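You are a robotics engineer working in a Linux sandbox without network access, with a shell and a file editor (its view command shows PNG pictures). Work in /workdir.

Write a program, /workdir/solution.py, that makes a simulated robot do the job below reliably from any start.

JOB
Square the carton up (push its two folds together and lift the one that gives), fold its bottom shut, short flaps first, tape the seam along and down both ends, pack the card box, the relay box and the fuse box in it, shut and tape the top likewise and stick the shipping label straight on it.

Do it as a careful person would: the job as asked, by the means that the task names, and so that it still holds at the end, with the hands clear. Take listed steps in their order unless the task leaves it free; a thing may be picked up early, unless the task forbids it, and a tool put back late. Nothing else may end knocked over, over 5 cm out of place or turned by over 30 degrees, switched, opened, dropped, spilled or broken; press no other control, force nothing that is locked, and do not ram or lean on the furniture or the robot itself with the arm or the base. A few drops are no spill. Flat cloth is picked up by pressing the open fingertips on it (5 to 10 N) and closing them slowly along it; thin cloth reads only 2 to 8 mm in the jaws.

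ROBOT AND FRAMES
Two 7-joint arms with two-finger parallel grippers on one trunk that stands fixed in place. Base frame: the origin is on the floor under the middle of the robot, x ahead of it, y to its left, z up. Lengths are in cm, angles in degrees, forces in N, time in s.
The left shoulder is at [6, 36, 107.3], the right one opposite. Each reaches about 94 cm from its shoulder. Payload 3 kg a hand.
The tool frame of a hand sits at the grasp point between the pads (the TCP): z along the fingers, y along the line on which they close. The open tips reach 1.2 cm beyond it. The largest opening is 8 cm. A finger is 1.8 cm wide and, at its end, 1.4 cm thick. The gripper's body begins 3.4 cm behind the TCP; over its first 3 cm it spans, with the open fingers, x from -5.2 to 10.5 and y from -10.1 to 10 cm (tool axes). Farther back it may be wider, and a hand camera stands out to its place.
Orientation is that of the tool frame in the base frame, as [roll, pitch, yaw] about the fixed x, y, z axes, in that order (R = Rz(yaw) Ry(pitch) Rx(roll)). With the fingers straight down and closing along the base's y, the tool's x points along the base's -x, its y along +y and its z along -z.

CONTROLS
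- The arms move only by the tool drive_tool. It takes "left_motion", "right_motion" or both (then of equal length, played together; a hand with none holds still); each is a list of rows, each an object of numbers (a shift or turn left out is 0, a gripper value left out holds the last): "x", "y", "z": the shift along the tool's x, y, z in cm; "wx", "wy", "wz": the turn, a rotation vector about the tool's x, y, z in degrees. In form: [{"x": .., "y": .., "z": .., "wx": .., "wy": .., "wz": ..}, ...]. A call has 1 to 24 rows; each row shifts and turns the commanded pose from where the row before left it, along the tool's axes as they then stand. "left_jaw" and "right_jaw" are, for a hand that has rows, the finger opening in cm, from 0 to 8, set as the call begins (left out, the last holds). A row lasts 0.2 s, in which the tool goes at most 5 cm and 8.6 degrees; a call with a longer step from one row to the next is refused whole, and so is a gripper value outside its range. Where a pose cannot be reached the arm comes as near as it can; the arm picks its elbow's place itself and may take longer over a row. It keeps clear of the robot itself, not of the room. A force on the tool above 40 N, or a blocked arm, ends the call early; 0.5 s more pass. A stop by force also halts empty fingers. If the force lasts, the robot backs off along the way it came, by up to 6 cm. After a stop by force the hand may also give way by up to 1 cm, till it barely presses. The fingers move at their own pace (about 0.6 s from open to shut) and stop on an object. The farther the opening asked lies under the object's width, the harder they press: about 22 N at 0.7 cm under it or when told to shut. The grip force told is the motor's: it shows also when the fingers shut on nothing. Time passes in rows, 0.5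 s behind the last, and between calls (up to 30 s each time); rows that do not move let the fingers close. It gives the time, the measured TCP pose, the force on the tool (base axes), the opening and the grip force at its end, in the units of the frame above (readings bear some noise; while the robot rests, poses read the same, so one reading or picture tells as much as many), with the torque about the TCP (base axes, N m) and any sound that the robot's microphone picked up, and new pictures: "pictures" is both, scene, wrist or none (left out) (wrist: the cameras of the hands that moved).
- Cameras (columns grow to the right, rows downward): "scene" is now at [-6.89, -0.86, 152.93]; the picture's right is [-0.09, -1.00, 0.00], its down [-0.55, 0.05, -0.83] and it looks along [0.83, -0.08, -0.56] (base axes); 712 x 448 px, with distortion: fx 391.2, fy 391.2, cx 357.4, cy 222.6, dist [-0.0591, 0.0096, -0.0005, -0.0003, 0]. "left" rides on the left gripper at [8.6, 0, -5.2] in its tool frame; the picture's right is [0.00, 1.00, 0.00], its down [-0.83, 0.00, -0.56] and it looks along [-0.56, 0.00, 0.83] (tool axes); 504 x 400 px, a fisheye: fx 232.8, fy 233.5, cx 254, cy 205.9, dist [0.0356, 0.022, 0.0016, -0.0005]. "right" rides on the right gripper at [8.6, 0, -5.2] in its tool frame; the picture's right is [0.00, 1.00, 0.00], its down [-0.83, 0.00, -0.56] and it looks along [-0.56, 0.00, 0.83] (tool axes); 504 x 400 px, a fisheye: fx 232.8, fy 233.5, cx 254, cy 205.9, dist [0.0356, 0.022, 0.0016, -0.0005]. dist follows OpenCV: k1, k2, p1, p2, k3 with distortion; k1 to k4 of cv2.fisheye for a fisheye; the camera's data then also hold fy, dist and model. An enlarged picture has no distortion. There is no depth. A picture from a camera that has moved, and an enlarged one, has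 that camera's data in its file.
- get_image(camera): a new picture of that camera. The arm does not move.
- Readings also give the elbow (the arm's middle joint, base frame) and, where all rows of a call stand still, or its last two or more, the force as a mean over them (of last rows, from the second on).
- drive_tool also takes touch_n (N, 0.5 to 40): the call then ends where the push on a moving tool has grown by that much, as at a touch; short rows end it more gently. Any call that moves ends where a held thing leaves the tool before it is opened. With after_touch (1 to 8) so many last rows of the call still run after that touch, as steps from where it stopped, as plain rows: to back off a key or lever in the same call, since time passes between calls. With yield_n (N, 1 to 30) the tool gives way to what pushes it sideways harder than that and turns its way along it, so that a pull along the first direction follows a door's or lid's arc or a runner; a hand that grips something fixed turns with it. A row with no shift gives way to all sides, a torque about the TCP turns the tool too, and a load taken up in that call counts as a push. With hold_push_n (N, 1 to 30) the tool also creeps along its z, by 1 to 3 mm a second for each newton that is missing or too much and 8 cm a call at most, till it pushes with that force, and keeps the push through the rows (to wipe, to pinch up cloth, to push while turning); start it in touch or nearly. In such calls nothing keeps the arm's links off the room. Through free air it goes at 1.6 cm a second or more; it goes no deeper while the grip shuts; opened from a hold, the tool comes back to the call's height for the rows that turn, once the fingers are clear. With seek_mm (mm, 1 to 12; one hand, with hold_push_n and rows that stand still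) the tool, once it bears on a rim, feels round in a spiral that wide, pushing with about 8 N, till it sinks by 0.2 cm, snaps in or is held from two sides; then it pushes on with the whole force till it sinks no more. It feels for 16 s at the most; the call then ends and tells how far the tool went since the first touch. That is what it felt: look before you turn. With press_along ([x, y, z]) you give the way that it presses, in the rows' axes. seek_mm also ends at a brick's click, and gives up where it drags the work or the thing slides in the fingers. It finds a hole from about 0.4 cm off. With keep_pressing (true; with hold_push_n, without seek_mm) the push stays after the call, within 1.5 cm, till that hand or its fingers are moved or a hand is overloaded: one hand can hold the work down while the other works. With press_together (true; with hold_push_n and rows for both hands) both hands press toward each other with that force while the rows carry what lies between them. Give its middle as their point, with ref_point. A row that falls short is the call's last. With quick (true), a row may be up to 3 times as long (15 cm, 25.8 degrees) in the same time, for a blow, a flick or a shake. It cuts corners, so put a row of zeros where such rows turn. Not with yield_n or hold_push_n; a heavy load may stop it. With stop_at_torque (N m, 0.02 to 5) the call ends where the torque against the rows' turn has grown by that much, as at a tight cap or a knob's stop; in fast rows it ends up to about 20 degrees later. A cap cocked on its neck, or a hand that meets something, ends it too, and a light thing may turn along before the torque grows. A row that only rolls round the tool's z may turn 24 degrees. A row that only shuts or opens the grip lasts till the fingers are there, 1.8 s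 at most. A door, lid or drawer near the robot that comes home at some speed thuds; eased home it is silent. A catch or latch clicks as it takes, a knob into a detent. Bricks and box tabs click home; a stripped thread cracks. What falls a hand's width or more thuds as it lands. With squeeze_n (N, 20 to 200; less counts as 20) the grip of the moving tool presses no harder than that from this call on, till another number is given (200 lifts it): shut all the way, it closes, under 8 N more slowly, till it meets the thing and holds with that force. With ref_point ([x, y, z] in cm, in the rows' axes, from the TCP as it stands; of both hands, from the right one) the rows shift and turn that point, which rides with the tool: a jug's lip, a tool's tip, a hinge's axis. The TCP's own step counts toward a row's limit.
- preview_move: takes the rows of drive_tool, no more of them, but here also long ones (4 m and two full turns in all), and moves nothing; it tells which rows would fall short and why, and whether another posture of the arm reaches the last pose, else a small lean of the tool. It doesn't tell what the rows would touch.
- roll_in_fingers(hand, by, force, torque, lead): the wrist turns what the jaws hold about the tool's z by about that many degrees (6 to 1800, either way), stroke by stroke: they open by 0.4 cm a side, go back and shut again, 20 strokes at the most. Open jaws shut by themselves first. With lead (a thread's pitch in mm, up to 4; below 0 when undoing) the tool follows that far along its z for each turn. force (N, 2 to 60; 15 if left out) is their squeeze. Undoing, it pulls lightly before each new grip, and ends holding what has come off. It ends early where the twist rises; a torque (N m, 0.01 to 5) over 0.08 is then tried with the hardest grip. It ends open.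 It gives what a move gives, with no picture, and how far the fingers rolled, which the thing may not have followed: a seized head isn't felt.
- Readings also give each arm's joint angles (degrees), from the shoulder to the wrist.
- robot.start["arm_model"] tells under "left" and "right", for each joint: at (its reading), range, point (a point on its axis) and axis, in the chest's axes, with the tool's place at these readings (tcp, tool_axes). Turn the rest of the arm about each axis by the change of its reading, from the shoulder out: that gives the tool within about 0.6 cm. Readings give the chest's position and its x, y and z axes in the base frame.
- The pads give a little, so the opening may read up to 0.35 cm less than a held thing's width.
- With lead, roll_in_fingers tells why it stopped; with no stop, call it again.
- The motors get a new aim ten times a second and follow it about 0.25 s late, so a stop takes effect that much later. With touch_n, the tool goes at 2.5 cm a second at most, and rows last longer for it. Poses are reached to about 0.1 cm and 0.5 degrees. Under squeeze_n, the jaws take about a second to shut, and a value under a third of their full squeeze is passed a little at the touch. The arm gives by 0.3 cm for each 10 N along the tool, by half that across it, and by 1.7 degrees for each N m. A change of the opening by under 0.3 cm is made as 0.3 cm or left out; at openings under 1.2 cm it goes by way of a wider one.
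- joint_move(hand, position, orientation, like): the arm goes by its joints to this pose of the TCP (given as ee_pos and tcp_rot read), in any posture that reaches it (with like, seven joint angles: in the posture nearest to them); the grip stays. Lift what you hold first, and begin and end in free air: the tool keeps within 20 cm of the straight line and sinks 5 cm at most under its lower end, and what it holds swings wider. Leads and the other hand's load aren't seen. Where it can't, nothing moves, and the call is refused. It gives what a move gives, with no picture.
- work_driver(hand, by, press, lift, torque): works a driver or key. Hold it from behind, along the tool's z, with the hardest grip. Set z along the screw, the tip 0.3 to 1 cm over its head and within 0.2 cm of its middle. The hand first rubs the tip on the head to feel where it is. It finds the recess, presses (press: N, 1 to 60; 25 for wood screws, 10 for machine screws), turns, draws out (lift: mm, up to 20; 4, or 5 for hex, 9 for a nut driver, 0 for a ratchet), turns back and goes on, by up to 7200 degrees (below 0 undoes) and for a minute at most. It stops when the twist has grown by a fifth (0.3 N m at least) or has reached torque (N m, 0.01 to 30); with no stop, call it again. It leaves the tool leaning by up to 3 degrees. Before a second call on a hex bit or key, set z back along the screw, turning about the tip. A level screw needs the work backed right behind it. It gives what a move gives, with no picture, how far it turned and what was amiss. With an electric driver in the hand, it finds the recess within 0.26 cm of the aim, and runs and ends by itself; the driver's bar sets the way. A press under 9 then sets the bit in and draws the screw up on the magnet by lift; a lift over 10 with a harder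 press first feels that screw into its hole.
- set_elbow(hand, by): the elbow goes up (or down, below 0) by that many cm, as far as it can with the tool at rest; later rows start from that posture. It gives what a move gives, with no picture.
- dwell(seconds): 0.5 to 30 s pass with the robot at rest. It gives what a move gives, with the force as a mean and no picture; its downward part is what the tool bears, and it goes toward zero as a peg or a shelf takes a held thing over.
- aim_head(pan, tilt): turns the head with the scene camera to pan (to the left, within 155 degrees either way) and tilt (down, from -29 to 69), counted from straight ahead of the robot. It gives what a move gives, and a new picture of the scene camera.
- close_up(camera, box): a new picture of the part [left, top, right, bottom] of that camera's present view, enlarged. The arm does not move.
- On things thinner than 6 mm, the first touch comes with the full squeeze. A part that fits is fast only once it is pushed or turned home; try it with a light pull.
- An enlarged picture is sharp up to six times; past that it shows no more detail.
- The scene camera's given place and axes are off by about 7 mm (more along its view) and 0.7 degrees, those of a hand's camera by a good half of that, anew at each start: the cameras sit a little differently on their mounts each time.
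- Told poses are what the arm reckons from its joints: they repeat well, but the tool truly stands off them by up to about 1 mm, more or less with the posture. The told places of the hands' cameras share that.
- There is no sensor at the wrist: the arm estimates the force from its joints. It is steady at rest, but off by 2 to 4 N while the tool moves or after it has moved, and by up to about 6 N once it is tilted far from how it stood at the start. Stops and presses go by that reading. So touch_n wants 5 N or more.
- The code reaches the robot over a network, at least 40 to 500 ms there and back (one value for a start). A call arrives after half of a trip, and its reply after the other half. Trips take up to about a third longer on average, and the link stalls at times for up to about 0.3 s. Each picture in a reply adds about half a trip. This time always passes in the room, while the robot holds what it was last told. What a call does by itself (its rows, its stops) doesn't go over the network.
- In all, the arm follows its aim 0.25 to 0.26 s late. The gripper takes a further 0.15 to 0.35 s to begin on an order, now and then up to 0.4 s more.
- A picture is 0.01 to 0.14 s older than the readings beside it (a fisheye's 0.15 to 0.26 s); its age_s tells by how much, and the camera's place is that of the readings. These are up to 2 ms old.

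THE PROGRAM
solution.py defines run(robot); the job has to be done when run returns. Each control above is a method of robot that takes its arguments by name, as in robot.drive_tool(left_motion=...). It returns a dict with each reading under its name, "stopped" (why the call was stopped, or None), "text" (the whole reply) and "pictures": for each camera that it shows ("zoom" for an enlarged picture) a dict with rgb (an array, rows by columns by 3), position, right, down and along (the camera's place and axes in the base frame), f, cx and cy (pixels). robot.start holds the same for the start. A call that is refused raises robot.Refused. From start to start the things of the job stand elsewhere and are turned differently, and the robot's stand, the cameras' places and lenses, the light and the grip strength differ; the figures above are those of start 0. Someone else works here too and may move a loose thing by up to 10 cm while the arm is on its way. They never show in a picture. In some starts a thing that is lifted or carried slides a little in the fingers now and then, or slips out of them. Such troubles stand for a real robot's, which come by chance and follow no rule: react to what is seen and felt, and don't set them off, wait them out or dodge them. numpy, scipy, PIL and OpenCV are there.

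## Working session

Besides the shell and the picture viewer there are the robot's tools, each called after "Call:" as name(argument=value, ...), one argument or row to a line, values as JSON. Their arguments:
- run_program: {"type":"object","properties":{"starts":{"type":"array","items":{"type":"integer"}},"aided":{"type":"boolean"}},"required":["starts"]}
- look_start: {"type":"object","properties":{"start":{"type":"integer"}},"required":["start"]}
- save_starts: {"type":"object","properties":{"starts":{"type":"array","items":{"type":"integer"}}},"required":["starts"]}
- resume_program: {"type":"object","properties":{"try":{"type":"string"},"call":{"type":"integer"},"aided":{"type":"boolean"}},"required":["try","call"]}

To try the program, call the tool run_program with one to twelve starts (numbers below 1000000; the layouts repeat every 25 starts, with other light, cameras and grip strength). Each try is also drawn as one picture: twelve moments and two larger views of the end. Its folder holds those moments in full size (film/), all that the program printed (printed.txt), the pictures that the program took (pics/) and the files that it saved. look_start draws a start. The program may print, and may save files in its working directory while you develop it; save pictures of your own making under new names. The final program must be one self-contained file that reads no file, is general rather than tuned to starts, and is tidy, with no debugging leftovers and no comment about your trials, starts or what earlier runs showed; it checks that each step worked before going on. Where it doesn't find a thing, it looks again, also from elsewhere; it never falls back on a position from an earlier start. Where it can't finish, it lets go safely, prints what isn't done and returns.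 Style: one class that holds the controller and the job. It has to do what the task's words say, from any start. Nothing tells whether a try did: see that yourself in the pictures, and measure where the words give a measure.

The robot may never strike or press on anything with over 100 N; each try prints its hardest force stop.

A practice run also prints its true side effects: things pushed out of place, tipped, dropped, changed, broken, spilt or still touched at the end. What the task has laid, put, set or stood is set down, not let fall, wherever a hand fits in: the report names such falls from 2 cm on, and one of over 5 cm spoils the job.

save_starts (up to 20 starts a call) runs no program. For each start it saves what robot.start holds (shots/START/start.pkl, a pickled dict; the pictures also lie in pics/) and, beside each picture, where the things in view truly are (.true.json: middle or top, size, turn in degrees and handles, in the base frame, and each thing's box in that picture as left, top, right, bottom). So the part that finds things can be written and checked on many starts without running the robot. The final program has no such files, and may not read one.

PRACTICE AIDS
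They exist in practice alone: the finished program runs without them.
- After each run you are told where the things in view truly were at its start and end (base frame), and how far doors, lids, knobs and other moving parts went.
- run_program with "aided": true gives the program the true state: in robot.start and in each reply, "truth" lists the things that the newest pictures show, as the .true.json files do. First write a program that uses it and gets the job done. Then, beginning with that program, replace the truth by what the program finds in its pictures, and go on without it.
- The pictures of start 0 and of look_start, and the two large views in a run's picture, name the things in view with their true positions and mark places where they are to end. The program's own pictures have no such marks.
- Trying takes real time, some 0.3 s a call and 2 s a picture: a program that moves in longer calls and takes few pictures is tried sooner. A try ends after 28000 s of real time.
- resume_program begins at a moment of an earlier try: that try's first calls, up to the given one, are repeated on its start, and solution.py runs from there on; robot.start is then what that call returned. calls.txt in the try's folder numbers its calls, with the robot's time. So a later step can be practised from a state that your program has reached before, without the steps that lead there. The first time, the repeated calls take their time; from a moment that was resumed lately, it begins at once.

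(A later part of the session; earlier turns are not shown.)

```bash
cd /workdir; ls; ls src dev; cat src/a_head.py
```

```text
dev
pics
runs
shots
solution.py
src
start0
t_list.py
dev:
ana.py
cal.pkl
kin.py
lay.py
lib.py
lib0.py
mk.sh
sheet.py
sv.py
t1.py
t2.py
t3.py
vt.py

src:
a_head.py
b_geo.py
c_vis.py
"""Erects, packs, tapes and labels a carton with two arms.

Lengths are in cm, angles in degrees and forces in N, all in the robot's base frame.
Every thing is modelled as a set of cuboids. The same models serve to find the things
by their outlines in the pictures and to keep the hands clear of them.
"""
import itertools
import math

import cv2
import numpy as np
from scipy.optimize import least_squares
from scipy.spatial.transform import Rotation

LEFT, RIGHT = 'left', 'right'
HANDS = (LEFT, RIGHT)
SIDE = {LEFT: 1, RIGHT: -1}
TABLE = 74.0
UP = np.array([0.0, 0.0, 1.0])
DOWN = np.diag([-1.0, 1.0, -1.0])       # tool axes: fingers down, camera toward the robot

# The carton: half its inner length, width and wall height, its board and its flaps.
HALF_L, HALF_W, HALF_H, BOARD, FLAP = 12.0, 8.5, 5.05, 0.35, 8.6
BOXES = {'card box': (15.0, 5.4, 3.6), 'relay box': (10.5, 4.8, 2.8), 'fuse box': (8.5, 4.2, 3.2)}
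LABEL, FEEDER = (11.4, 7.6), (11.8, 12.0, 7.5)

# The tape gun, in its own axes: from the handle to the roller, toward the roll, and up.
GUN_Z = TABLE + 2.9
ROLL, ROLLER, HANDLE = np.array([3.45, 0.85, 0]), np.array([14.15, -5.05, 0]), np.array([-5.0, -1.7, 0.2])
```

```bash
cd /workdir; cat src/b_geo.py src/c_vis.py
```

```text
# ---------------------------------------------------------------- geometry

def vec(*values):
    return np.array(values, float)


def unit(v):
    return v / np.linalg.norm(v, axis=-1, keepdims=True)


def sin(angle):
    return math.sin(math.radians(angle))


def cos(angle):
    return math.cos(math.radians(angle))


def rx(a):
    return np.array([[1, 0, 0], [0, cos(a), -sin(a)], [0, sin(a), cos(a)]])


def ry(a):
    return np.array([[cos(a), 0, sin(a)], [0, 1, 0], [-sin(a), 0, cos(a)]])


def rz(a):
    return np.array([[cos(a), -sin(a), 0], [sin(a), cos(a), 0], [0, 0, 1]])


def wrap(angle, period=360):
    return (angle + period / 2) % period - period / 2


def turn_between(a, b):
    """Rotation vector, in degrees and in a's axes, that turns axes a into axes b."""
    return Rotation.from_matrix(a.T @ b).as_rotvec(degrees=True)


def turned(axes, turn):
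    return axes @ Rotation.from_rotvec(turn, degrees=True).as_matrix()


def cuboid(centre, half, axes=np.eye(3)):
    """A cuboid as the 3 x 4 map of the cube from -1 to 1."""
    return np.column_stack([axes * half, centre])


def disc(centre, radius, half_height, slabs=8):
    half = (radius * cos(90 / slabs), radius * sin(90 / slabs), half_height)
    return [cuboid(centre, half, rz(180 * i / slabs)) for i in range(slabs)]


def placed(parts, position, axes):
    parts = axes @ np.array(parts)
    parts[:, :, 3] += position
    return parts


def on_table(parts, pose, z=TABLE):
    return placed(parts, vec(pose[0], pose[1], z), rz(pose[2]))


def distance(parts, points):
    """Each point's distance from the nearest of the cuboids."""
    half = np.linalg.norm(parts[:, :, :3], axis=1)[:, None]
    local = (points[None] - parts[:, None, :, 3]) @ parts[:, :, :3] / half
    return np.linalg.norm(np.maximum(abs(local) - half, 0), axis=2).min(0)


def pierced(parts, eye, points):
    """Whether the line of sight to each point passes through one of the cuboids."""
    hit = np.zeros(len(points), bool)
    for part in parts:
        inverse = np.linalg.inv(part[:, :3])
        start, way = inverse @ (eye - part[:, 3]), (points - eye) @ inverse.T + 1e-12
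        a, b = (-1 - start) / way, (1 - start) / way
        hit |= np.maximum(np.minimum(a, b).max(1), 0) < np.maximum(a, b).min(1)
    return hit


def edge_points(parts, spacing):
    """Points along all edges: their cuboid's number, their place on the cube and their edge's axis."""
    number, place, axis = [], [], []
    for i, part in enumerate(parts):
        for k in range(3):
            count = int(2 * np.linalg.norm(part[:, k]) / spacing + 0.5)
            along = (2 * np.arange(count) + 1) / max(count, 1) - 1
            for a, b in itertools.product((-1, 1), repeat=2):
                place.append(np.roll(np.column_stack([along, along * 0 + a, along * 0 + b]), k, 1))
                number += [i] * count
                axis += [k] * count
    place = np.vstack(place)
    return np.array(number), np.column_stack([place, np.ones(len(place))]), np.array(axis)


def points_of(parts, number, place):
    return np.einsum('nij,nj->ni', parts[number], place)


# ---------------------------------------------------------------- models

def carton_parts(corner=90.0, upper=(0, 0, 0, 0), lower=(0, 0, 0, 0)):
    """Walls and flaps round the middle of a carton whose length lies along x.

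    corner is the angle between its walls. The flaps are listed right, far, left, near;
    their angles count inward from straight.
    """
    along, across = vec(HALF_L, 0, 0), HALF_W * vec(cos(corner), sin(corner), 0)
    parts = []
    for i, (middle, half) in enumerate(((-across, along), (along, across), (across, -along), (-along, -across))):
        width = np.linalg.norm(half)
        axes = rz(math.degrees(math.atan2(half[1], half[0])))
        middle = middle - axes[:, 1] * BOARD / 2
        hinge = HALF_H - BOARD * (i % 2)
        parts.append(cuboid(middle, (width, BOARD / 2, hinge), axes))
        for way, angle in ((1, upper[i]), (-1, lower[i])):
            flap = axes @ rx(-way * angle)
            centre = middle + way * (hinge * UP + FLAP / 2 * flap[:, 2])
            parts.append(cuboid(centre, (width - BOARD, BOARD / 2, FLAP / 2), flap))
    return np.array(parts)


def lying_carton(pose):
    """The carton on its side. pose: x, y and yaw of the wall that it lies on, and the walls' angle."""
    corner = pose[3] if len(pose) > 3 else 2.0
    middle = vec(0, -HALF_W * cos(corner), BOARD + HALF_W * sin(corner))
    return on_table(placed(carton_parts(corner), middle, rz(-90) @ rx(90)), pose)


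def box_parts(name, pose):
    size = vec(*BOXES[name])
    return on_table([cuboid(size[2] / 2 * UP, size / 2)], pose)


def sheet_parts(size, pose, z):
    return on_table([cuboid(0 * UP, (size[0] / 2, size[1] / 2, 0.02))], pose, z)


def feeder_parts(label_pose):
    size = vec(*FEEDER)
    return on_table([cuboid((2.6, 0, size[2] / 2), size / 2)], label_pose)


def red_gun_parts():
    return [cuboid((-9.2, -1.7, 0), (6.15, 1.1, 1.5))] + disc(ROLL + 2.5 * UP, 3.7, 0.05)


def gun_parts():
    return [cuboid((-9.2, -1.7, 0), (6.15, 1.1, 1.5)), cuboid(ROLLER, (1.2, 1.2, 2.9))] + disc(ROLL, 5.4, 2.6, 4)


# ---------------------------------------------------------------- vision

def ramp(x, low, high):
    return np.clip((x - low) / (high - low), 0, 1)


def likeness(rgb, colour):
    """How much each pixel has the named colour, from 0 to 1. The table's grey is (1, 1, 1) in rgb."""
    r, g, b = np.moveaxis(rgb, -1, 0)
    light, warm, red = (r + g + b) / 3, (r - b) / (r + b + 0.15), (r - g) / (r + g + 0.15)
    if colour == 'brown':
        return ramp(warm, 0.02, 0.21)
    if colour == 'black':
        return ramp(b, 0.95, 0.4) * ramp(red, 0.09, 0.06)
    if colour == 'black and white':
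        return np.maximum(likeness(rgb, 'black'), ramp(light, 1.25, 1.6))
    if colour == 'white':
        return ramp(light, 1.0, 1.8)
    if colour == 'yellow':
        return ramp(warm - 2.2 * np.maximum(red, 0), 0.02, 0.3)
    if colour == 'orange':
        return ramp(red, 0.02, 0.17)
    return ramp(red - 0.4 * np.maximum(warm, 0), 0.02, 0.2)


def eye_of(view, mounts):
    """The camera's place and axes, corrected by what is known of its mounting error."""
    error = mounts[view['camera']]
    return view['position'] + view['axes'] @ error[:3], turned(view['axes'], error[3:])


def pixels(view, mounts, points):
    eye, axes = eye_of(view, mounts)
    x, y, z = np.moveaxis((points - eye) @ axes, -1, 0)
    k = view.get('dist')
    if view.get('model') == 'fisheye':
        r = np.hypot(x, y) + 1e-9
        t = np.arctan2(r, z)
        gain = t * (1 + k[0] * t ** 2 + k[1] * t ** 4 + k[2] * t ** 6 + k[3] * t ** 8) / r
        a, b = x * gain, y * gain
    else:
        a, b = x / np.maximum(z, 1e-3), y / np.maximum(z, 1e-3)
        if k is not None:
            r2 = np.minimum(a * a + b * b, 3)
            gain = 1 + k[0] * r2 + k[1] * r2 ** 2 + k[4] * r2 ** 3
            a, b = (a * gain + 2 * k[2] * a * b + k[3] * (r2 + 2 * a * a),
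                    b * gain + 2 * k[3] * a * b + k[2] * (r2 + 2 * b * b))
    return view['f'] * a + view['cx'], view.get('fy', view['f']) * b + view['cy']


def colours_at(view, mounts, points):
    """The picture's colours at a two-dimensional array of points; NaN where it doesn't show them."""
    u, v = (np.float32(np.clip(c, -9, 9999)) for c in pixels(view, mounts, points))
    return cv2.remap(view['image'], u, v, cv2.INTER_LINEAR, borderValue=(np.nan,) * 3)


def floor_plan(x_range, y_range, step, z=TABLE):
    x, y = np.meshgrid(np.arange(*x_range, step), np.arange(*y_range, step), indexing='ij')
    return np.dstack([x, y, x * 0 + z])


def table_grey(view, mounts, cast=None):
    """The table's colour in a picture; cast is that colour in an earlier one of the same camera."""
    rgb = colours_at(view, mounts, floor_plan((57, 97), (-80, 28), 0.7)).reshape(-1, 3)
    rgb = rgb[rgb.sum(1) > 120]
    grey, slack = (np.ones(3), 0.16) if cast is None else (cast, 0.07)
    for _ in range(4):
        r, g, b = (rgb / grey).T
        near = abs(r - b) < slack * (r + b)
        if slack < 0.1:
            near &= abs(np.log(g + 1e-3)) < 0.45
        if near.sum() < 30:
            break
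        grey, slack = np.median(rgb[near], 0), 0.07
    return grey


def search(view, mounts, model, colour, zone, yaws, hidden=()):
    """Roughly, the place (x, y, yaw) within zone where the model's outline best holds the colour."""
    eye, step, rim = eye_of(view, mounts)[0], 0.4, 3
    pose, score = vec(np.mean(zone[0]), np.mean(zone[1]), 0), -1
    cube = np.array([(*corner, 1) for corner in itertools.product((-1, 1), repeat=3)]).T
    for _ in range(3):
        shadows = []
        for yaw in yaws:
            rays = np.moveaxis(model(vec(pose[0], pose[1], yaw)) @ cube, 1, 2) - eye
            shadows.append((eye + rays * (TABLE - eye[2]) / rays[..., 2:])[..., :2] - pose[:2])
        low = np.min(shadows, (0, 1, 2)) - (rim + 1) * step
        size = np.int32((np.max(shadows, (0, 1, 2)) - low) / step) + rim + 2
        plan = floor_plan(*[(zone[i][0] + low[i], zone[i][1] + low[i] + size[i] * step) for i in (0, 1)], step)
        seen = np.float32(np.nan_to_num(likeness(colours_at(view, mounts, plan), colour), nan=0.1))
        seen[pierced(hidden, eye, plan.reshape(-1, 3)).reshape(seen.shape)] = 0.1
        score = -1
        for yaw, shadow in zip(yaws, shadows):
            inside = np.zeros(size, np.uint8)
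            for corners in shadow:
                cv2.fillConvexPoly(inside, cv2.convexHull(np.int32((corners - low)[:, ::-1] / step * 16)), 1, shift=4)
            ring = cv2.dilate(inside, np.ones((3, 3), np.uint8), iterations=rim) - inside
            match = cv2.matchTemplate(seen, np.float32(inside / inside.sum() - ring / ring.sum()), cv2.TM_CCORR)
            if match.max() > score:
                i, j = np.unravel_index(match.argmax(), match.shape)
                score, pose = match.max(), vec(zone[0][0] + i * step, zone[1][0] + j * step, yaw)
    return pose, score


def outline(view, mounts, parts, colour, reach, hidden=()):
    """Looks for the colour's edge within reach of the parts' outline.

    Returns the outline's points where it is found (as cuboid number and place), the normals
    of the planes of sight through the edge in the camera's axes, and how many points were tried.
    """
    eye, axes = eye_of(view, mounts)
    number, place, axis = edge_points(parts, 0.5)
    points, tangent = points_of(parts, number, place), parts[number, :, axis]
    normal = unit(np.cross(tangent, points - eye))
    ahead, behind = (pierced(parts, eye, points + side * 0.01 * normal) for side in (1, -1))
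    normal[ahead] *= -1
    keep = (ahead != behind) & ~pierced(parts, eye, points + 0.8 * normal) & ~pierced(hidden, eye, points)
    number, place, points, tangent, normal = (a[keep] for a in (number, place, points, tangent, normal))
    if not keep.any():
        return number, place, normal, 0
    pixel = np.linalg.norm(points - eye, axis=1).mean() / view['f']
    step, flank = max(pixel / 2, reach / 16), 6
    count = int(reach / step) + 2
    offsets = step * (np.arange(2 * (count + flank)) - count - flank + 0.5)
    profile = likeness(colours_at(view, mounts, points[:, None] + normal[:, None] * offsets[:, None]), colour)
    shown = np.isfinite(profile).all(1)
    total = np.pad(np.cumsum(np.nan_to_num(profile), 1), ((0, 0), (1, 0)))
    drop = (2 * total[:, flank:-flank] - total[:, :-2 * flank] - total[:, 2 * flank:]) / flank
    best = drop.argmax(1)
    a, b, c = (drop[np.arange(len(best)), np.clip(best + i, 0, 2 * count)] for i in (-1, 0, 1))
    found = shown & (b > 0.3) & (best > 0) & (best < 2 * count)
    offset = step * (best - count + 0.5 * (a - c) / np.minimum(a - 2 * b + c, -1e-6))
    planes = unit(np.cross(tangent, points + normal * offset[:, None] - eye)) @ axes
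    return number[found], place[found], planes[found], shown.sum()


def refine(views, mounts, shapes, start, slack, reaches, hidden=()):
    """Fits numbers to the outlines in the views.

    shapes(numbers) gives a list of (parts, colour); mounts may be a function of the numbers too.
    slack is how far each number may be from its start. Returns the numbers and the share of the
    outline that agrees with the pictures.
    """
    mounts_of = mounts if callable(mounts) else lambda _: mounts
    start, slack = np.array(start, float), np.array(slack, float)
    numbers, share = start, 0.0
    for reach in reaches:
        edges = [(view, i, outline(view, mounts_of(numbers), parts, colour, reach, hidden))
                 for view in views for i, (parts, colour) in enumerate(shapes(numbers))]

        def misses(trial):
            models, rows = shapes(trial), []
            for view, i, (number, place, planes, _) in edges:
                eye, axes = eye_of(view, mounts_of(trial))
                rows.append(((points_of(models[i][0], number, place) - eye) @ axes * planes).sum(1))
            return np.concatenate(rows)

        def costs(trial):
            miss = misses(trial) / (0.25 * reach)
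            return np.concatenate([0.5 * np.sign(miss) * np.sqrt(np.log1p(miss ** 2)), (trial - start) / slack])

        numbers = least_squares(costs, numbers, x_scale=slack, max_nfev=12, ftol=1e-3).x
        share = (abs(misses(numbers)) < 0.25).sum() / max(sum(edge[2][3] for edge in edges), 30)
    return numbers, share
```

```bash
cd /workdir; cat dev/lib.py dev/mk.sh dev/vt.py dev/t2.py dev/kin.py
```

```text
import numpy as np, cv2, math
from scipy.spatial.transform import Rotation as Rot, Slerp
np.set_printoptions(precision=2,suppress=True,linewidth=200)
def rpy2R(r): return Rot.from_euler('xyz', r, degrees=True).as_matrix()
def R2rpy(R): return Rot.from_matrix(R).as_euler('xyz', degrees=True)
def V(*a): return np.array(a,float)
def unit(v): v=np.array(v,float); return v/np.linalg.norm(v)
def frame(z, y=None, x=None):
    z=unit(z)
    if y is not None:
        y=np.array(y,float); y=unit(y-z*(y@z)); x=np.cross(y,z)
    else:
        x=np.array(x,float); x=unit(x-z*(x@z)); y=np.cross(z,x)
    return np.stack([x,y,z],1)
def Ra(ax,a): return Rot.from_rotvec(unit(ax)*math.radians(a)).as_matrix()
def Rz(a): return Ra([0,0,1],a)
def Ry(a): return Ra([0,1,0],a)
def Rx(a): return Ra([1,0,0],a)
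def ang(Ra_,Rb): return math.degrees(Rot.from_matrix(Ra_.T@Rb).magnitude())
DOWN=np.diag([-1.,1,-1])
L,R_='left','right'
class B:
    def __init__(s,robot):
        s.r=robot; s.last=robot.start; s.T={}; s.note(robot.start)
        s.cmd={h:s.pose(h) for h in('left','right')}; s.v=True
    def note(s,r):
        if 'left_ee_pos' in r: s.last=r
        for t in r.get('truth') or []: s.T[t['name']]=t
        return r
    def pose(s,h): return np.array(s.last[h+'_ee_pos'],float), rpy2R(s.last[h+'_tcp_rot'])
    def F(s,h): return np.array(s.last[h+'_ft_force'])
    def path(s,step=4,rot=8,jaw=None,**kw):
        ways={h:kw.pop(h) for h in (L,R_) if h in kw}
        ways={h:[(s.cmd[h][0] if w[0] is None else np.array(w[0],float),w[1]) for w in ws] for h,ws in ways.items()}
        n=max(len(w) for w in ways.values()); P={h:[s.cmd[h]] for h in ways}
        for i in range(n):
            tg={}
            for h,w in ways.items():
                p,R=w[min(i,len(w)-1)]; tg[h]=(p,P[h][-1][1] if R is None else R)
            k=max(max(1,math.ceil(max(np.linalg.norm(tg[h][0]-P[h][-1][0])/step,ang(tg[h][1],P[h][-1][1])/rot)-1e-6)) for h in ways)
            for h in ways:
                p0,R0=P[h][-1]; rv=Rot.from_matrix(R0.T@tg[h][1]).as_rotvec()
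                for j in range(1,k+1): P[h].append((p0+(tg[h][0]-p0)*j/k,R0@Rot.from_rotvec(rv*j/k).as_matrix()))
        N=len(next(iter(P.values())))-1; pic=kw.pop('pictures',None)
        for i in range(0,N,24):
            a={}
            for h in ways:
                rows=[]
                for j in range(i,min(N,i+24)):
                    (p0,R0),(p1,R1)=P[h][j],P[h][j+1]; l=R0.T@(p1-p0); w=np.degrees(Rot.from_matrix(R0.T@R1).as_rotvec())
                    rows.append(dict(zip(('x','y','z','wx','wy','wz'),map(float,[*l,*w]))))
                a[h+'_motion']=rows
                if jaw and h in jaw: a[h+'_jaw']=jaw[h]
            if pic and i+24>=N: a['pictures']=pic
            s.note(s.r.drive_tool(**a,**kw)); s.snd=getattr(s,'snd','')+heard(s)+'|'
            if s.last['stopped']:
                print('STOP',s.last['stopped'])
                for h in ways: s.cmd[h]=s.pose(h)
                break
            for h in ways: s.cmd[h]=P[h][min(N,i+24)]
        for h in ways:
            e=s.pose(h)[0]-P[h][-1][0]; ea=ang(s.pose(h)[1],P[h][-1][1])
            if s.v: print('#%d'%s.r._n,h[0],'at',s.pose(h)[0],'err',e,'%.1f'%ea,'F',s.F(h),'M',s.last[h+'_moment'],'w',s.last[h+'_grip_width'],s.last[h+'_finger_force'])
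            if (np.linalg.norm(e)>1.5 or ea>5 or 'hold_push_n' in kw) : s.cmd[h]=s.pose(h)
        s.extra(('out of reach','leant'))
        return s.last
    def extra(s,keys=None):
        for l in s.last['text'].split('\n'):
            if keys is not None:
                if any(k in l for k in keys): print('   >',l)
            elif not l.startswith(('left_','right_','clock','chest','head','truth','left joints','right joints')): print('   >',l[:300])
    def go(s,h,p=None,R=None,jaw=None,**kw):
        return s.path(**{h:[(p,R)]},jaw=None if jaw is None else {h:jaw},**kw)
    def rel(s,h,d,R=None,**kw): return s.go(h,s.cmd[h][0]+np.array(d,float),R,**kw)
    def grip(s,h,w,**kw): return s.go(h,None,None,jaw=w,**kw)
    def jm(s,h,p,R,like=None):
        a=dict(hand=h,position=[float(x) for x in p],orientation=[float(x) for x in R2rpy(R)])
        if like is not None: a['like']=[float(x) for x in like]
        s.note(s.r.joint_move(**a)); s.cmd[h]=(np.array(p,float),R); print('jm',h,s.pose(h)[0],s.last[h+'_joint angles'])
    def img(s,c='scene'): return s.note(s.r.get_image(camera=c))
    def zoom(s,pt,size=30,c='scene'):
        if c not in getattr(s,'cams',{}) or c!='scene':
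            s.cams=getattr(s,'cams',{}); s.cams[c]=s.img(c)['pictures'][c]
        k=s.cams[c]; u,v=project(k,[pt])[0]; d=np.linalg.norm(np.array(pt)-k['position']); w=k['f']*size/d
        H,W=k['rgb'].shape[:2]; h=w*H/W
        return s.note(s.r.close_up(camera=c,box=[int(max(0,u-w)),int(max(0,v-h)),int(min(W,u+w)),int(min(H,v+h))]))
    def head(s,pan,tilt):
        r=s.note(s.r.aim_head(pan=pan,tilt=tilt)); s.cams=getattr(s,'cams',{}); s.cams['scene']=r['pictures']['scene']
    def state(s):
        o=[]
        for n,t in s.T.items():
            if 'now' in t: o.append('%s %.1f'%(n.replace('carton ',''),t['now']))
        print('   ST',', '.join(sorted(o)),'|',{k:v for k,v in s.T.get('carton',{}).items() if k in('centre','yaw','tilt')})
def project(k,P):
    P=np.array(P,float)-k['position']; x,y,z=P@k['right'],P@k['down'],P@k['along']
    d=k.get('dist'); fy=k.get('fy',k['f'])
    if k.get('model')=='fisheye':
        r=np.hypot(x,y); t=np.arctan2(r,z); td=t*(1+d[0]*t**2+d[1]*t**4+d[2]*t**6+d[3]*t**8); a,b=x/r*td,y/r*td
    else:
        a,b=x/z,y/z
        if d is not None:
            r2=a*a+b*b; g=1+d[0]*r2+d[1]*r2*r2; a,b=a*g+2*d[2]*a*b+d[3]*(r2+2*a*a),b*g+d[2]*(r2+2*b*b)+2*d[3]*a*b
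    return np.stack([k['f']*a+k['cx'],fy*b+k['cy']],-1)
def lookat(cam,tg,xdir):
    """tool pose that puts the hand camera at cam, looking at tg; xdir: rough direction of tool x"""
    al=unit(np.array(tg,float)-cam); up=np.array(xdir,float); up=unit(up-al*(up@al))
    Cw=np.stack([np.cross(-up,al),-up,al],1); Ct=np.array([[0,1,0],[-.829,0,-.559],[-.559,0,.829]]).T
    R=Rot.from_matrix(Cw@Ct.T).as_matrix(); return np.array(cam,float)-R@V(8.6,0,-5.2),R
def walls(b):
    return ' '.join('%s=%.1f'%(t['name'].replace('carton ','').replace(' ','_'),t['now']) for t in b.last.get('truth',[]) if 'wall' in t['name'])
def flaps(b):
    sh=lambda n:''.join(w[0] for w in n.split()[1:3])
    return ' '.join('%s=%.0f'%(sh(t['name']),t['now']) for t in sorted(b.last.get('truth',[]),key=lambda t:t['name'].split()[-2:]+[t['name']]) if 'now' in t)+' '+str([(t['centre'],t['yaw'],t['tilt']) for t in b.last.get('truth',[]) if t['name']=='carton'])
def edgepose(y,z,t,side,X):
    "pose whose leading tip edge is at (X,y,z); side=+1 left hand; t tilt, tips leading"
    R=Rx(-side*t)@Rz(-side*90)@DOWN
    return V(X,y,z)-R@V(-.9,0,1.2),R
def gtruth(b): return [(t['centre'],t['yaw'],t['tilt'],t.get('handles')) for t in b.last.get('truth',[]) if 'gun' in t['name']]
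def gunfn(beta,tg=V(-5,-1.7,0.2),flip=False):
    Rt=Ry(-beta)@(Rz(180) if flip else np.eye(3))@DOWN; ro=V(14.15,-5.05,0)
    def gun(p,phi,w=V(0,-1,0),n=V(0,0,-1)):
        u=Ra(w,-phi)@n; G=np.stack([u,np.cross(w,u),w],1); return np.array(p,float)+G@(tg-ro),G@Rt
    return gun
def sq(h,c,rho,half,yaw=0,off=V(0,0,0)):
    s=1 if h==L else -1
    R=Rz(yaw)@Ry(rho)@frame([0,-s,0],x=[0,0,1])   # rho=0 camera up ; rho=-90 camera toward robot
    return V(*c)+Rz(yaw)@(V(0,s*(half+1.2),0)+off),R
def heard(b): return ' '.join(l.split('heard:')[1].strip() for l in b.last['text'].split('\n') if 'heard:' in l)
def sq2(h,c,rho,half,gam=0):
    "squeeze pose, hand rocked about its tool y so that it points down by gam*|cos rho|"
    s=1 if h==L else -1; g=gam*math.cos(math.radians(rho))
    R=Ry(rho)@frame([0,-s,0],x=[0,0,1])@Ry(-g)
    return V(*c)+V(0,s*(half+.9*abs(math.sin(math.radians(g)))),0)-R@V(0,0,1.2),R
def pinch(az,t,side=1):
    "hand pointing along azimuth az, pitched down t, jaws closing up/down; side=+1 camera to the left of the pointing direction"
    return Rz(az)@Ry(t)@frame([1,0,0],x=[0,side,0])
#!/bin/bash
cat /workdir/dev/lib.py - > /workdir/solution.py
import sys; sys.path.insert(0,'/workdir/dev')
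import sv,time,pickle,glob,json
exec(''.join(open('/workdir/src/'+f).read() for f in ('a_head.py','b_geo.py','c_vis.py')))
np.set_printoptions(precision=2,suppress=True,linewidth=200)
ZERO={c:np.zeros(6) for c in ('scene',LEFT,RIGHT)}
def mkview(k,cam,mounts=ZERO,cast=None,fingers=True):
    v=dict(k,camera=cam,axes=Rotation.from_matrix(np.column_stack([k['right'],k['down'],k['along']])).as_matrix())
    im=cv2.GaussianBlur(np.float32(k['rgb']),(0,0),.7)
    if k.get('model')=='fisheye':
        r,c=np.indices(im.shape[:2]); im[(np.hypot(c-k['cx'],r-k['cy'])>255)|((r>262)&fingers)]=np.nan
    v['image']=im; v['grey']=table_grey(v,mounts,cast); v['image']=im/np.float32(v['grey']); return v
def draw(v,mounts,shapes,scale=1):
    m=cv2.resize(v['rgb'],None,fx=scale,fy=scale,interpolation=cv2.INTER_CUBIC); eye=eye_of(v,mounts)[0]
    for parts in shapes:
        n,p,ax=edge_points(parts,.5); P=points_of(parts,n,p); nr=unit(np.cross(parts[n,:,ax],P-eye)); k=pierced(parts,eye,P+.01*nr)!=pierced(parts,eye,P-.01*nr)
        for a,b in zip(*pixels(v,mounts,P[k])):
            if abs(a)<3000 and abs(b)<3000: cv2.circle(m,(int(((a+.5)*scale-.5)*8),int(((b+.5)*scale-.5)*8)),5,(0,255,0),-1,cv2.LINE_AA,3)
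    return m
def sheet(ims,cols,w):
    ims=[cv2.resize(m,None,fx=w/m.shape[1],fy=w/m.shape[1],interpolation=cv2.INTER_AREA) for m in ims]; rows=[]
    for i in range(0,len(ims),cols):
        r=np.zeros((max(m.shape[0] for m in ims[i:i+cols]),w*cols,3),np.uint8)
        for j,m in enumerate(ims[i:i+cols]): r[:m.shape[0],j*w:j*w+m.shape[1]]=m[:,:w]
        rows.append(r)
    sv.save(np.vstack(rows))
def true_poses(T):
    o={n:vec(*T[n]['centre'][:2],T[n]['yaw']) for n in BOXES if n in T}
    if 'carton inside' in T: t=T['carton inside']; o['flat']=vec(*(vec(*t['top'])+4.45*rz(t['yaw'])[:,1])[:2],t['yaw']+90)
    if 'carton' in T: t=T['carton']; o['flat']=vec(*t['centre'][:2],t['yaw']+90)
    if 'shipping label' in T: t=T['shipping label']; o['label']=vec(*t['centre'][:2],t['yaw']+90)
    if 'red tape gun' in T: t=T['red tape gun']; o['gun']=vec(*t['centre'][:2],t['yaw'])
    return o
LOOKS={'flat':(lying_carton,'brown',((58,86),(-42,-4)),range(-35,36,5)),
 'label':(lambda p:sheet_parts(LABEL,p,TABLE+7.5),'white',((72,100),(-16,26)),range(-50,51,10)),
 'gun':(lambda p:on_table(red_gun_parts(),p,GUN_Z),'red',((62,98),(-86,-42)),range(-50,61,10)),
 'card box':(lambda p:box_parts('card box',p),'black',((54,98),(-20,42)),range(0,180,10)),
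 'relay box':(lambda p:sheet_parts(BOXES['relay box'],p,TABLE+2.8),'white',((54,98),(-20,42)),range(0,180,10)),
 'fuse box':(lambda p:box_parts('fuse box',p),'yellow',((54,98),(-20,42)),range(0,180,10))}
from vt import *
CAMS=(LEFT,RIGHT,'scene'); SL=np.r_[[.25]*3,[.25]*3,[.25]*3,[.25]*3,.4,.4,.7,.6,.6,.6]
mo=lambda x:dict(zip(CAMS,np.reshape(x[:18],(3,6))))
ORDER=['label','gun','fuse box','relay box','card box']
def calib(s,use=None,full=True):
    D,T=sv.survey(s); tp=true_poses(T); t0=time.time()
    head=mkview(D['head'],'scene'); Z={n:mkview(D[n],'scene',cast=head['grey']) for n in ('zl','zc','zr')}
    H={n:mkview(D[n],n[:-1]) for n in D if n[:-1] in HANDS and (use is None or n in use)}
    p,sc=search(H['right0'],ZERO,*LOOKS['flat'])
    x,sh=refine(list(H.values()),mo,lambda x:[(lying_carton(x[18:]),'brown')],np.r_[np.zeros(18),p],np.r_[SL,5,5,10],(2,.8,.4))
    m=mo(x); p=x[18:]; e=p-tp['flat']; o='%2d %.2f flat %s'%(s,sh,e)
    y,sh=refine([Z['zc']],lambda y:dict(m,scene=y),lambda y:[(lying_carton(p),'brown')],np.zeros(6),SL[12:],(6,3,1,.4)); m['scene']=y; o+=' head %.2f'%sh
    hid=np.zeros((0,3,4)); P={}
    for n in ORDER:
        model,col,zone,yaws=LOOKS[n]; v=Z['zr' if n=='gun' else 'zl']
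        q,sc=search(v,m,model,'black and white' if col=='black' else col,zone,yaws,hid)
        q,sh=refine([v],m,lambda q:[(model(q),col)],q,(3,3,15),(1,.5,.3)); P[n]=q
        if n=='label': hid=feeder_parts(q)
        elif n in BOXES: hid=np.vstack([hid,box_parts(n,q)])
        e=q-tp.get(n,q); e[2]=wrap(e[2],180); o+=' %s %s %.1f/%.1f'%(n[:2],np.round(e,1),sc,sh)
    print(o,'%.1fs'%(time.time()-t0))
    return m,p,P,Z,H,tp
if __name__=='__main__':
    out={s:calib(s) for s in sv.STARTS}
    pickle.dump({s:o[:3] for s,o in out.items()},open('/workdir/dev/cal.pkl','wb'))
    m,p,P,Z,H,tp=out[1]; print(m)
    sh=[lying_carton(p)]+[LOOKS[n][0](P[n]) for n in ORDER]+[feeder_parts(P['label'])]
    sheet([draw(v,m,sh) for v in (Z['zl'],Z['zc'],Z['zr'],H['right0'])],2,712)
import sys; sys.path.insert(0,'/workdir/dev')
from lib import *
import pickle
AM=pickle.load(open('/workdir/shots/0/start.pkl','rb'))['arm_model']; CH=V(0,0,107.3)
def rv(a,t):
    K=np.array([[0,-a[2],a[1]],[a[2],0,-a[0]],[-a[1],a[0],0]]); return np.eye(3)+math.sin(t)*K+(1-math.cos(t))*K@K
def fk(h,q):
    m=AM[h]; R=np.eye(3); t=np.zeros(3); pts=[];ax=[]
    for i in range(7):
        a=unit(m['axis'][i]); p=np.array(m['point'][i]); pts.append(R@p+t+CH); ax.append(R@a)
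        Q=rv(a,math.radians(q[i]-m['at'][i])); t=t+R@(p-Q@p); R=R@Q
    return R@np.array(m['tcp'])+t+CH, R@np.array(m['tool_axes']).T, np.array(pts), np.array(ax)
def ik(h,p,R,q0=None,it=150,null=.15):
    m=AM[h]; lo,hi=np.array(m['range']).T; q=np.array(m['at'] if q0 is None else q0,float); mid=(lo+hi)/2
    for k in range(it):
        pp,RR,pts,ax=fk(h,q); e=np.r_[p-pp,20*Rot.from_matrix(R@RR.T).as_rotvec()]
        J=np.vstack([np.cross(ax,pp-pts).T,20*ax.T]); Jp=J.T@np.linalg.inv(J@J.T+4*np.eye(6))
        s=(q-mid)/((hi-lo)/2); g=-s**7*(null if k<it-30 else 0)
        dq=np.degrees(Jp@e+(np.eye(7)-np.linalg.pinv(J)@J)@g); dq*=min(1,8/max(1e-9,abs(dq).max())); q=np.clip(q+dq,lo,hi)
        if abs(dq).max()<.01 and np.linalg.norm(e)<.02: break
    pp,RR,pts,ax=fk(h,q); return q,np.linalg.norm(p-pp),ang(R,RR),pts
def show(h,ways,q=None,n=6,tag=''):
    q=np.array(AM[h]['at'] if q is None else q,float)
    for p,R in ways:
        p0,R0=fk(h,q)[:2]; r=Rot.from_matrix(R0.T@R).as_rotvec()
        for j in range(1,n+1): q,e,a,pts=ik(h,p0+(np.array(p)-p0)*j/n,R0@Rot.from_rotvec(r*j/n).as_matrix(),q,it=60 if j<n else 150)
        print(tag,h[0],np.round(p,0),'q',np.round(q).astype(int),'err %.1f %.0f'%(e,a),'elb',np.round(pts[3]).astype(int),'wr',np.round(pts[4]).astype(int))
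    return q
```

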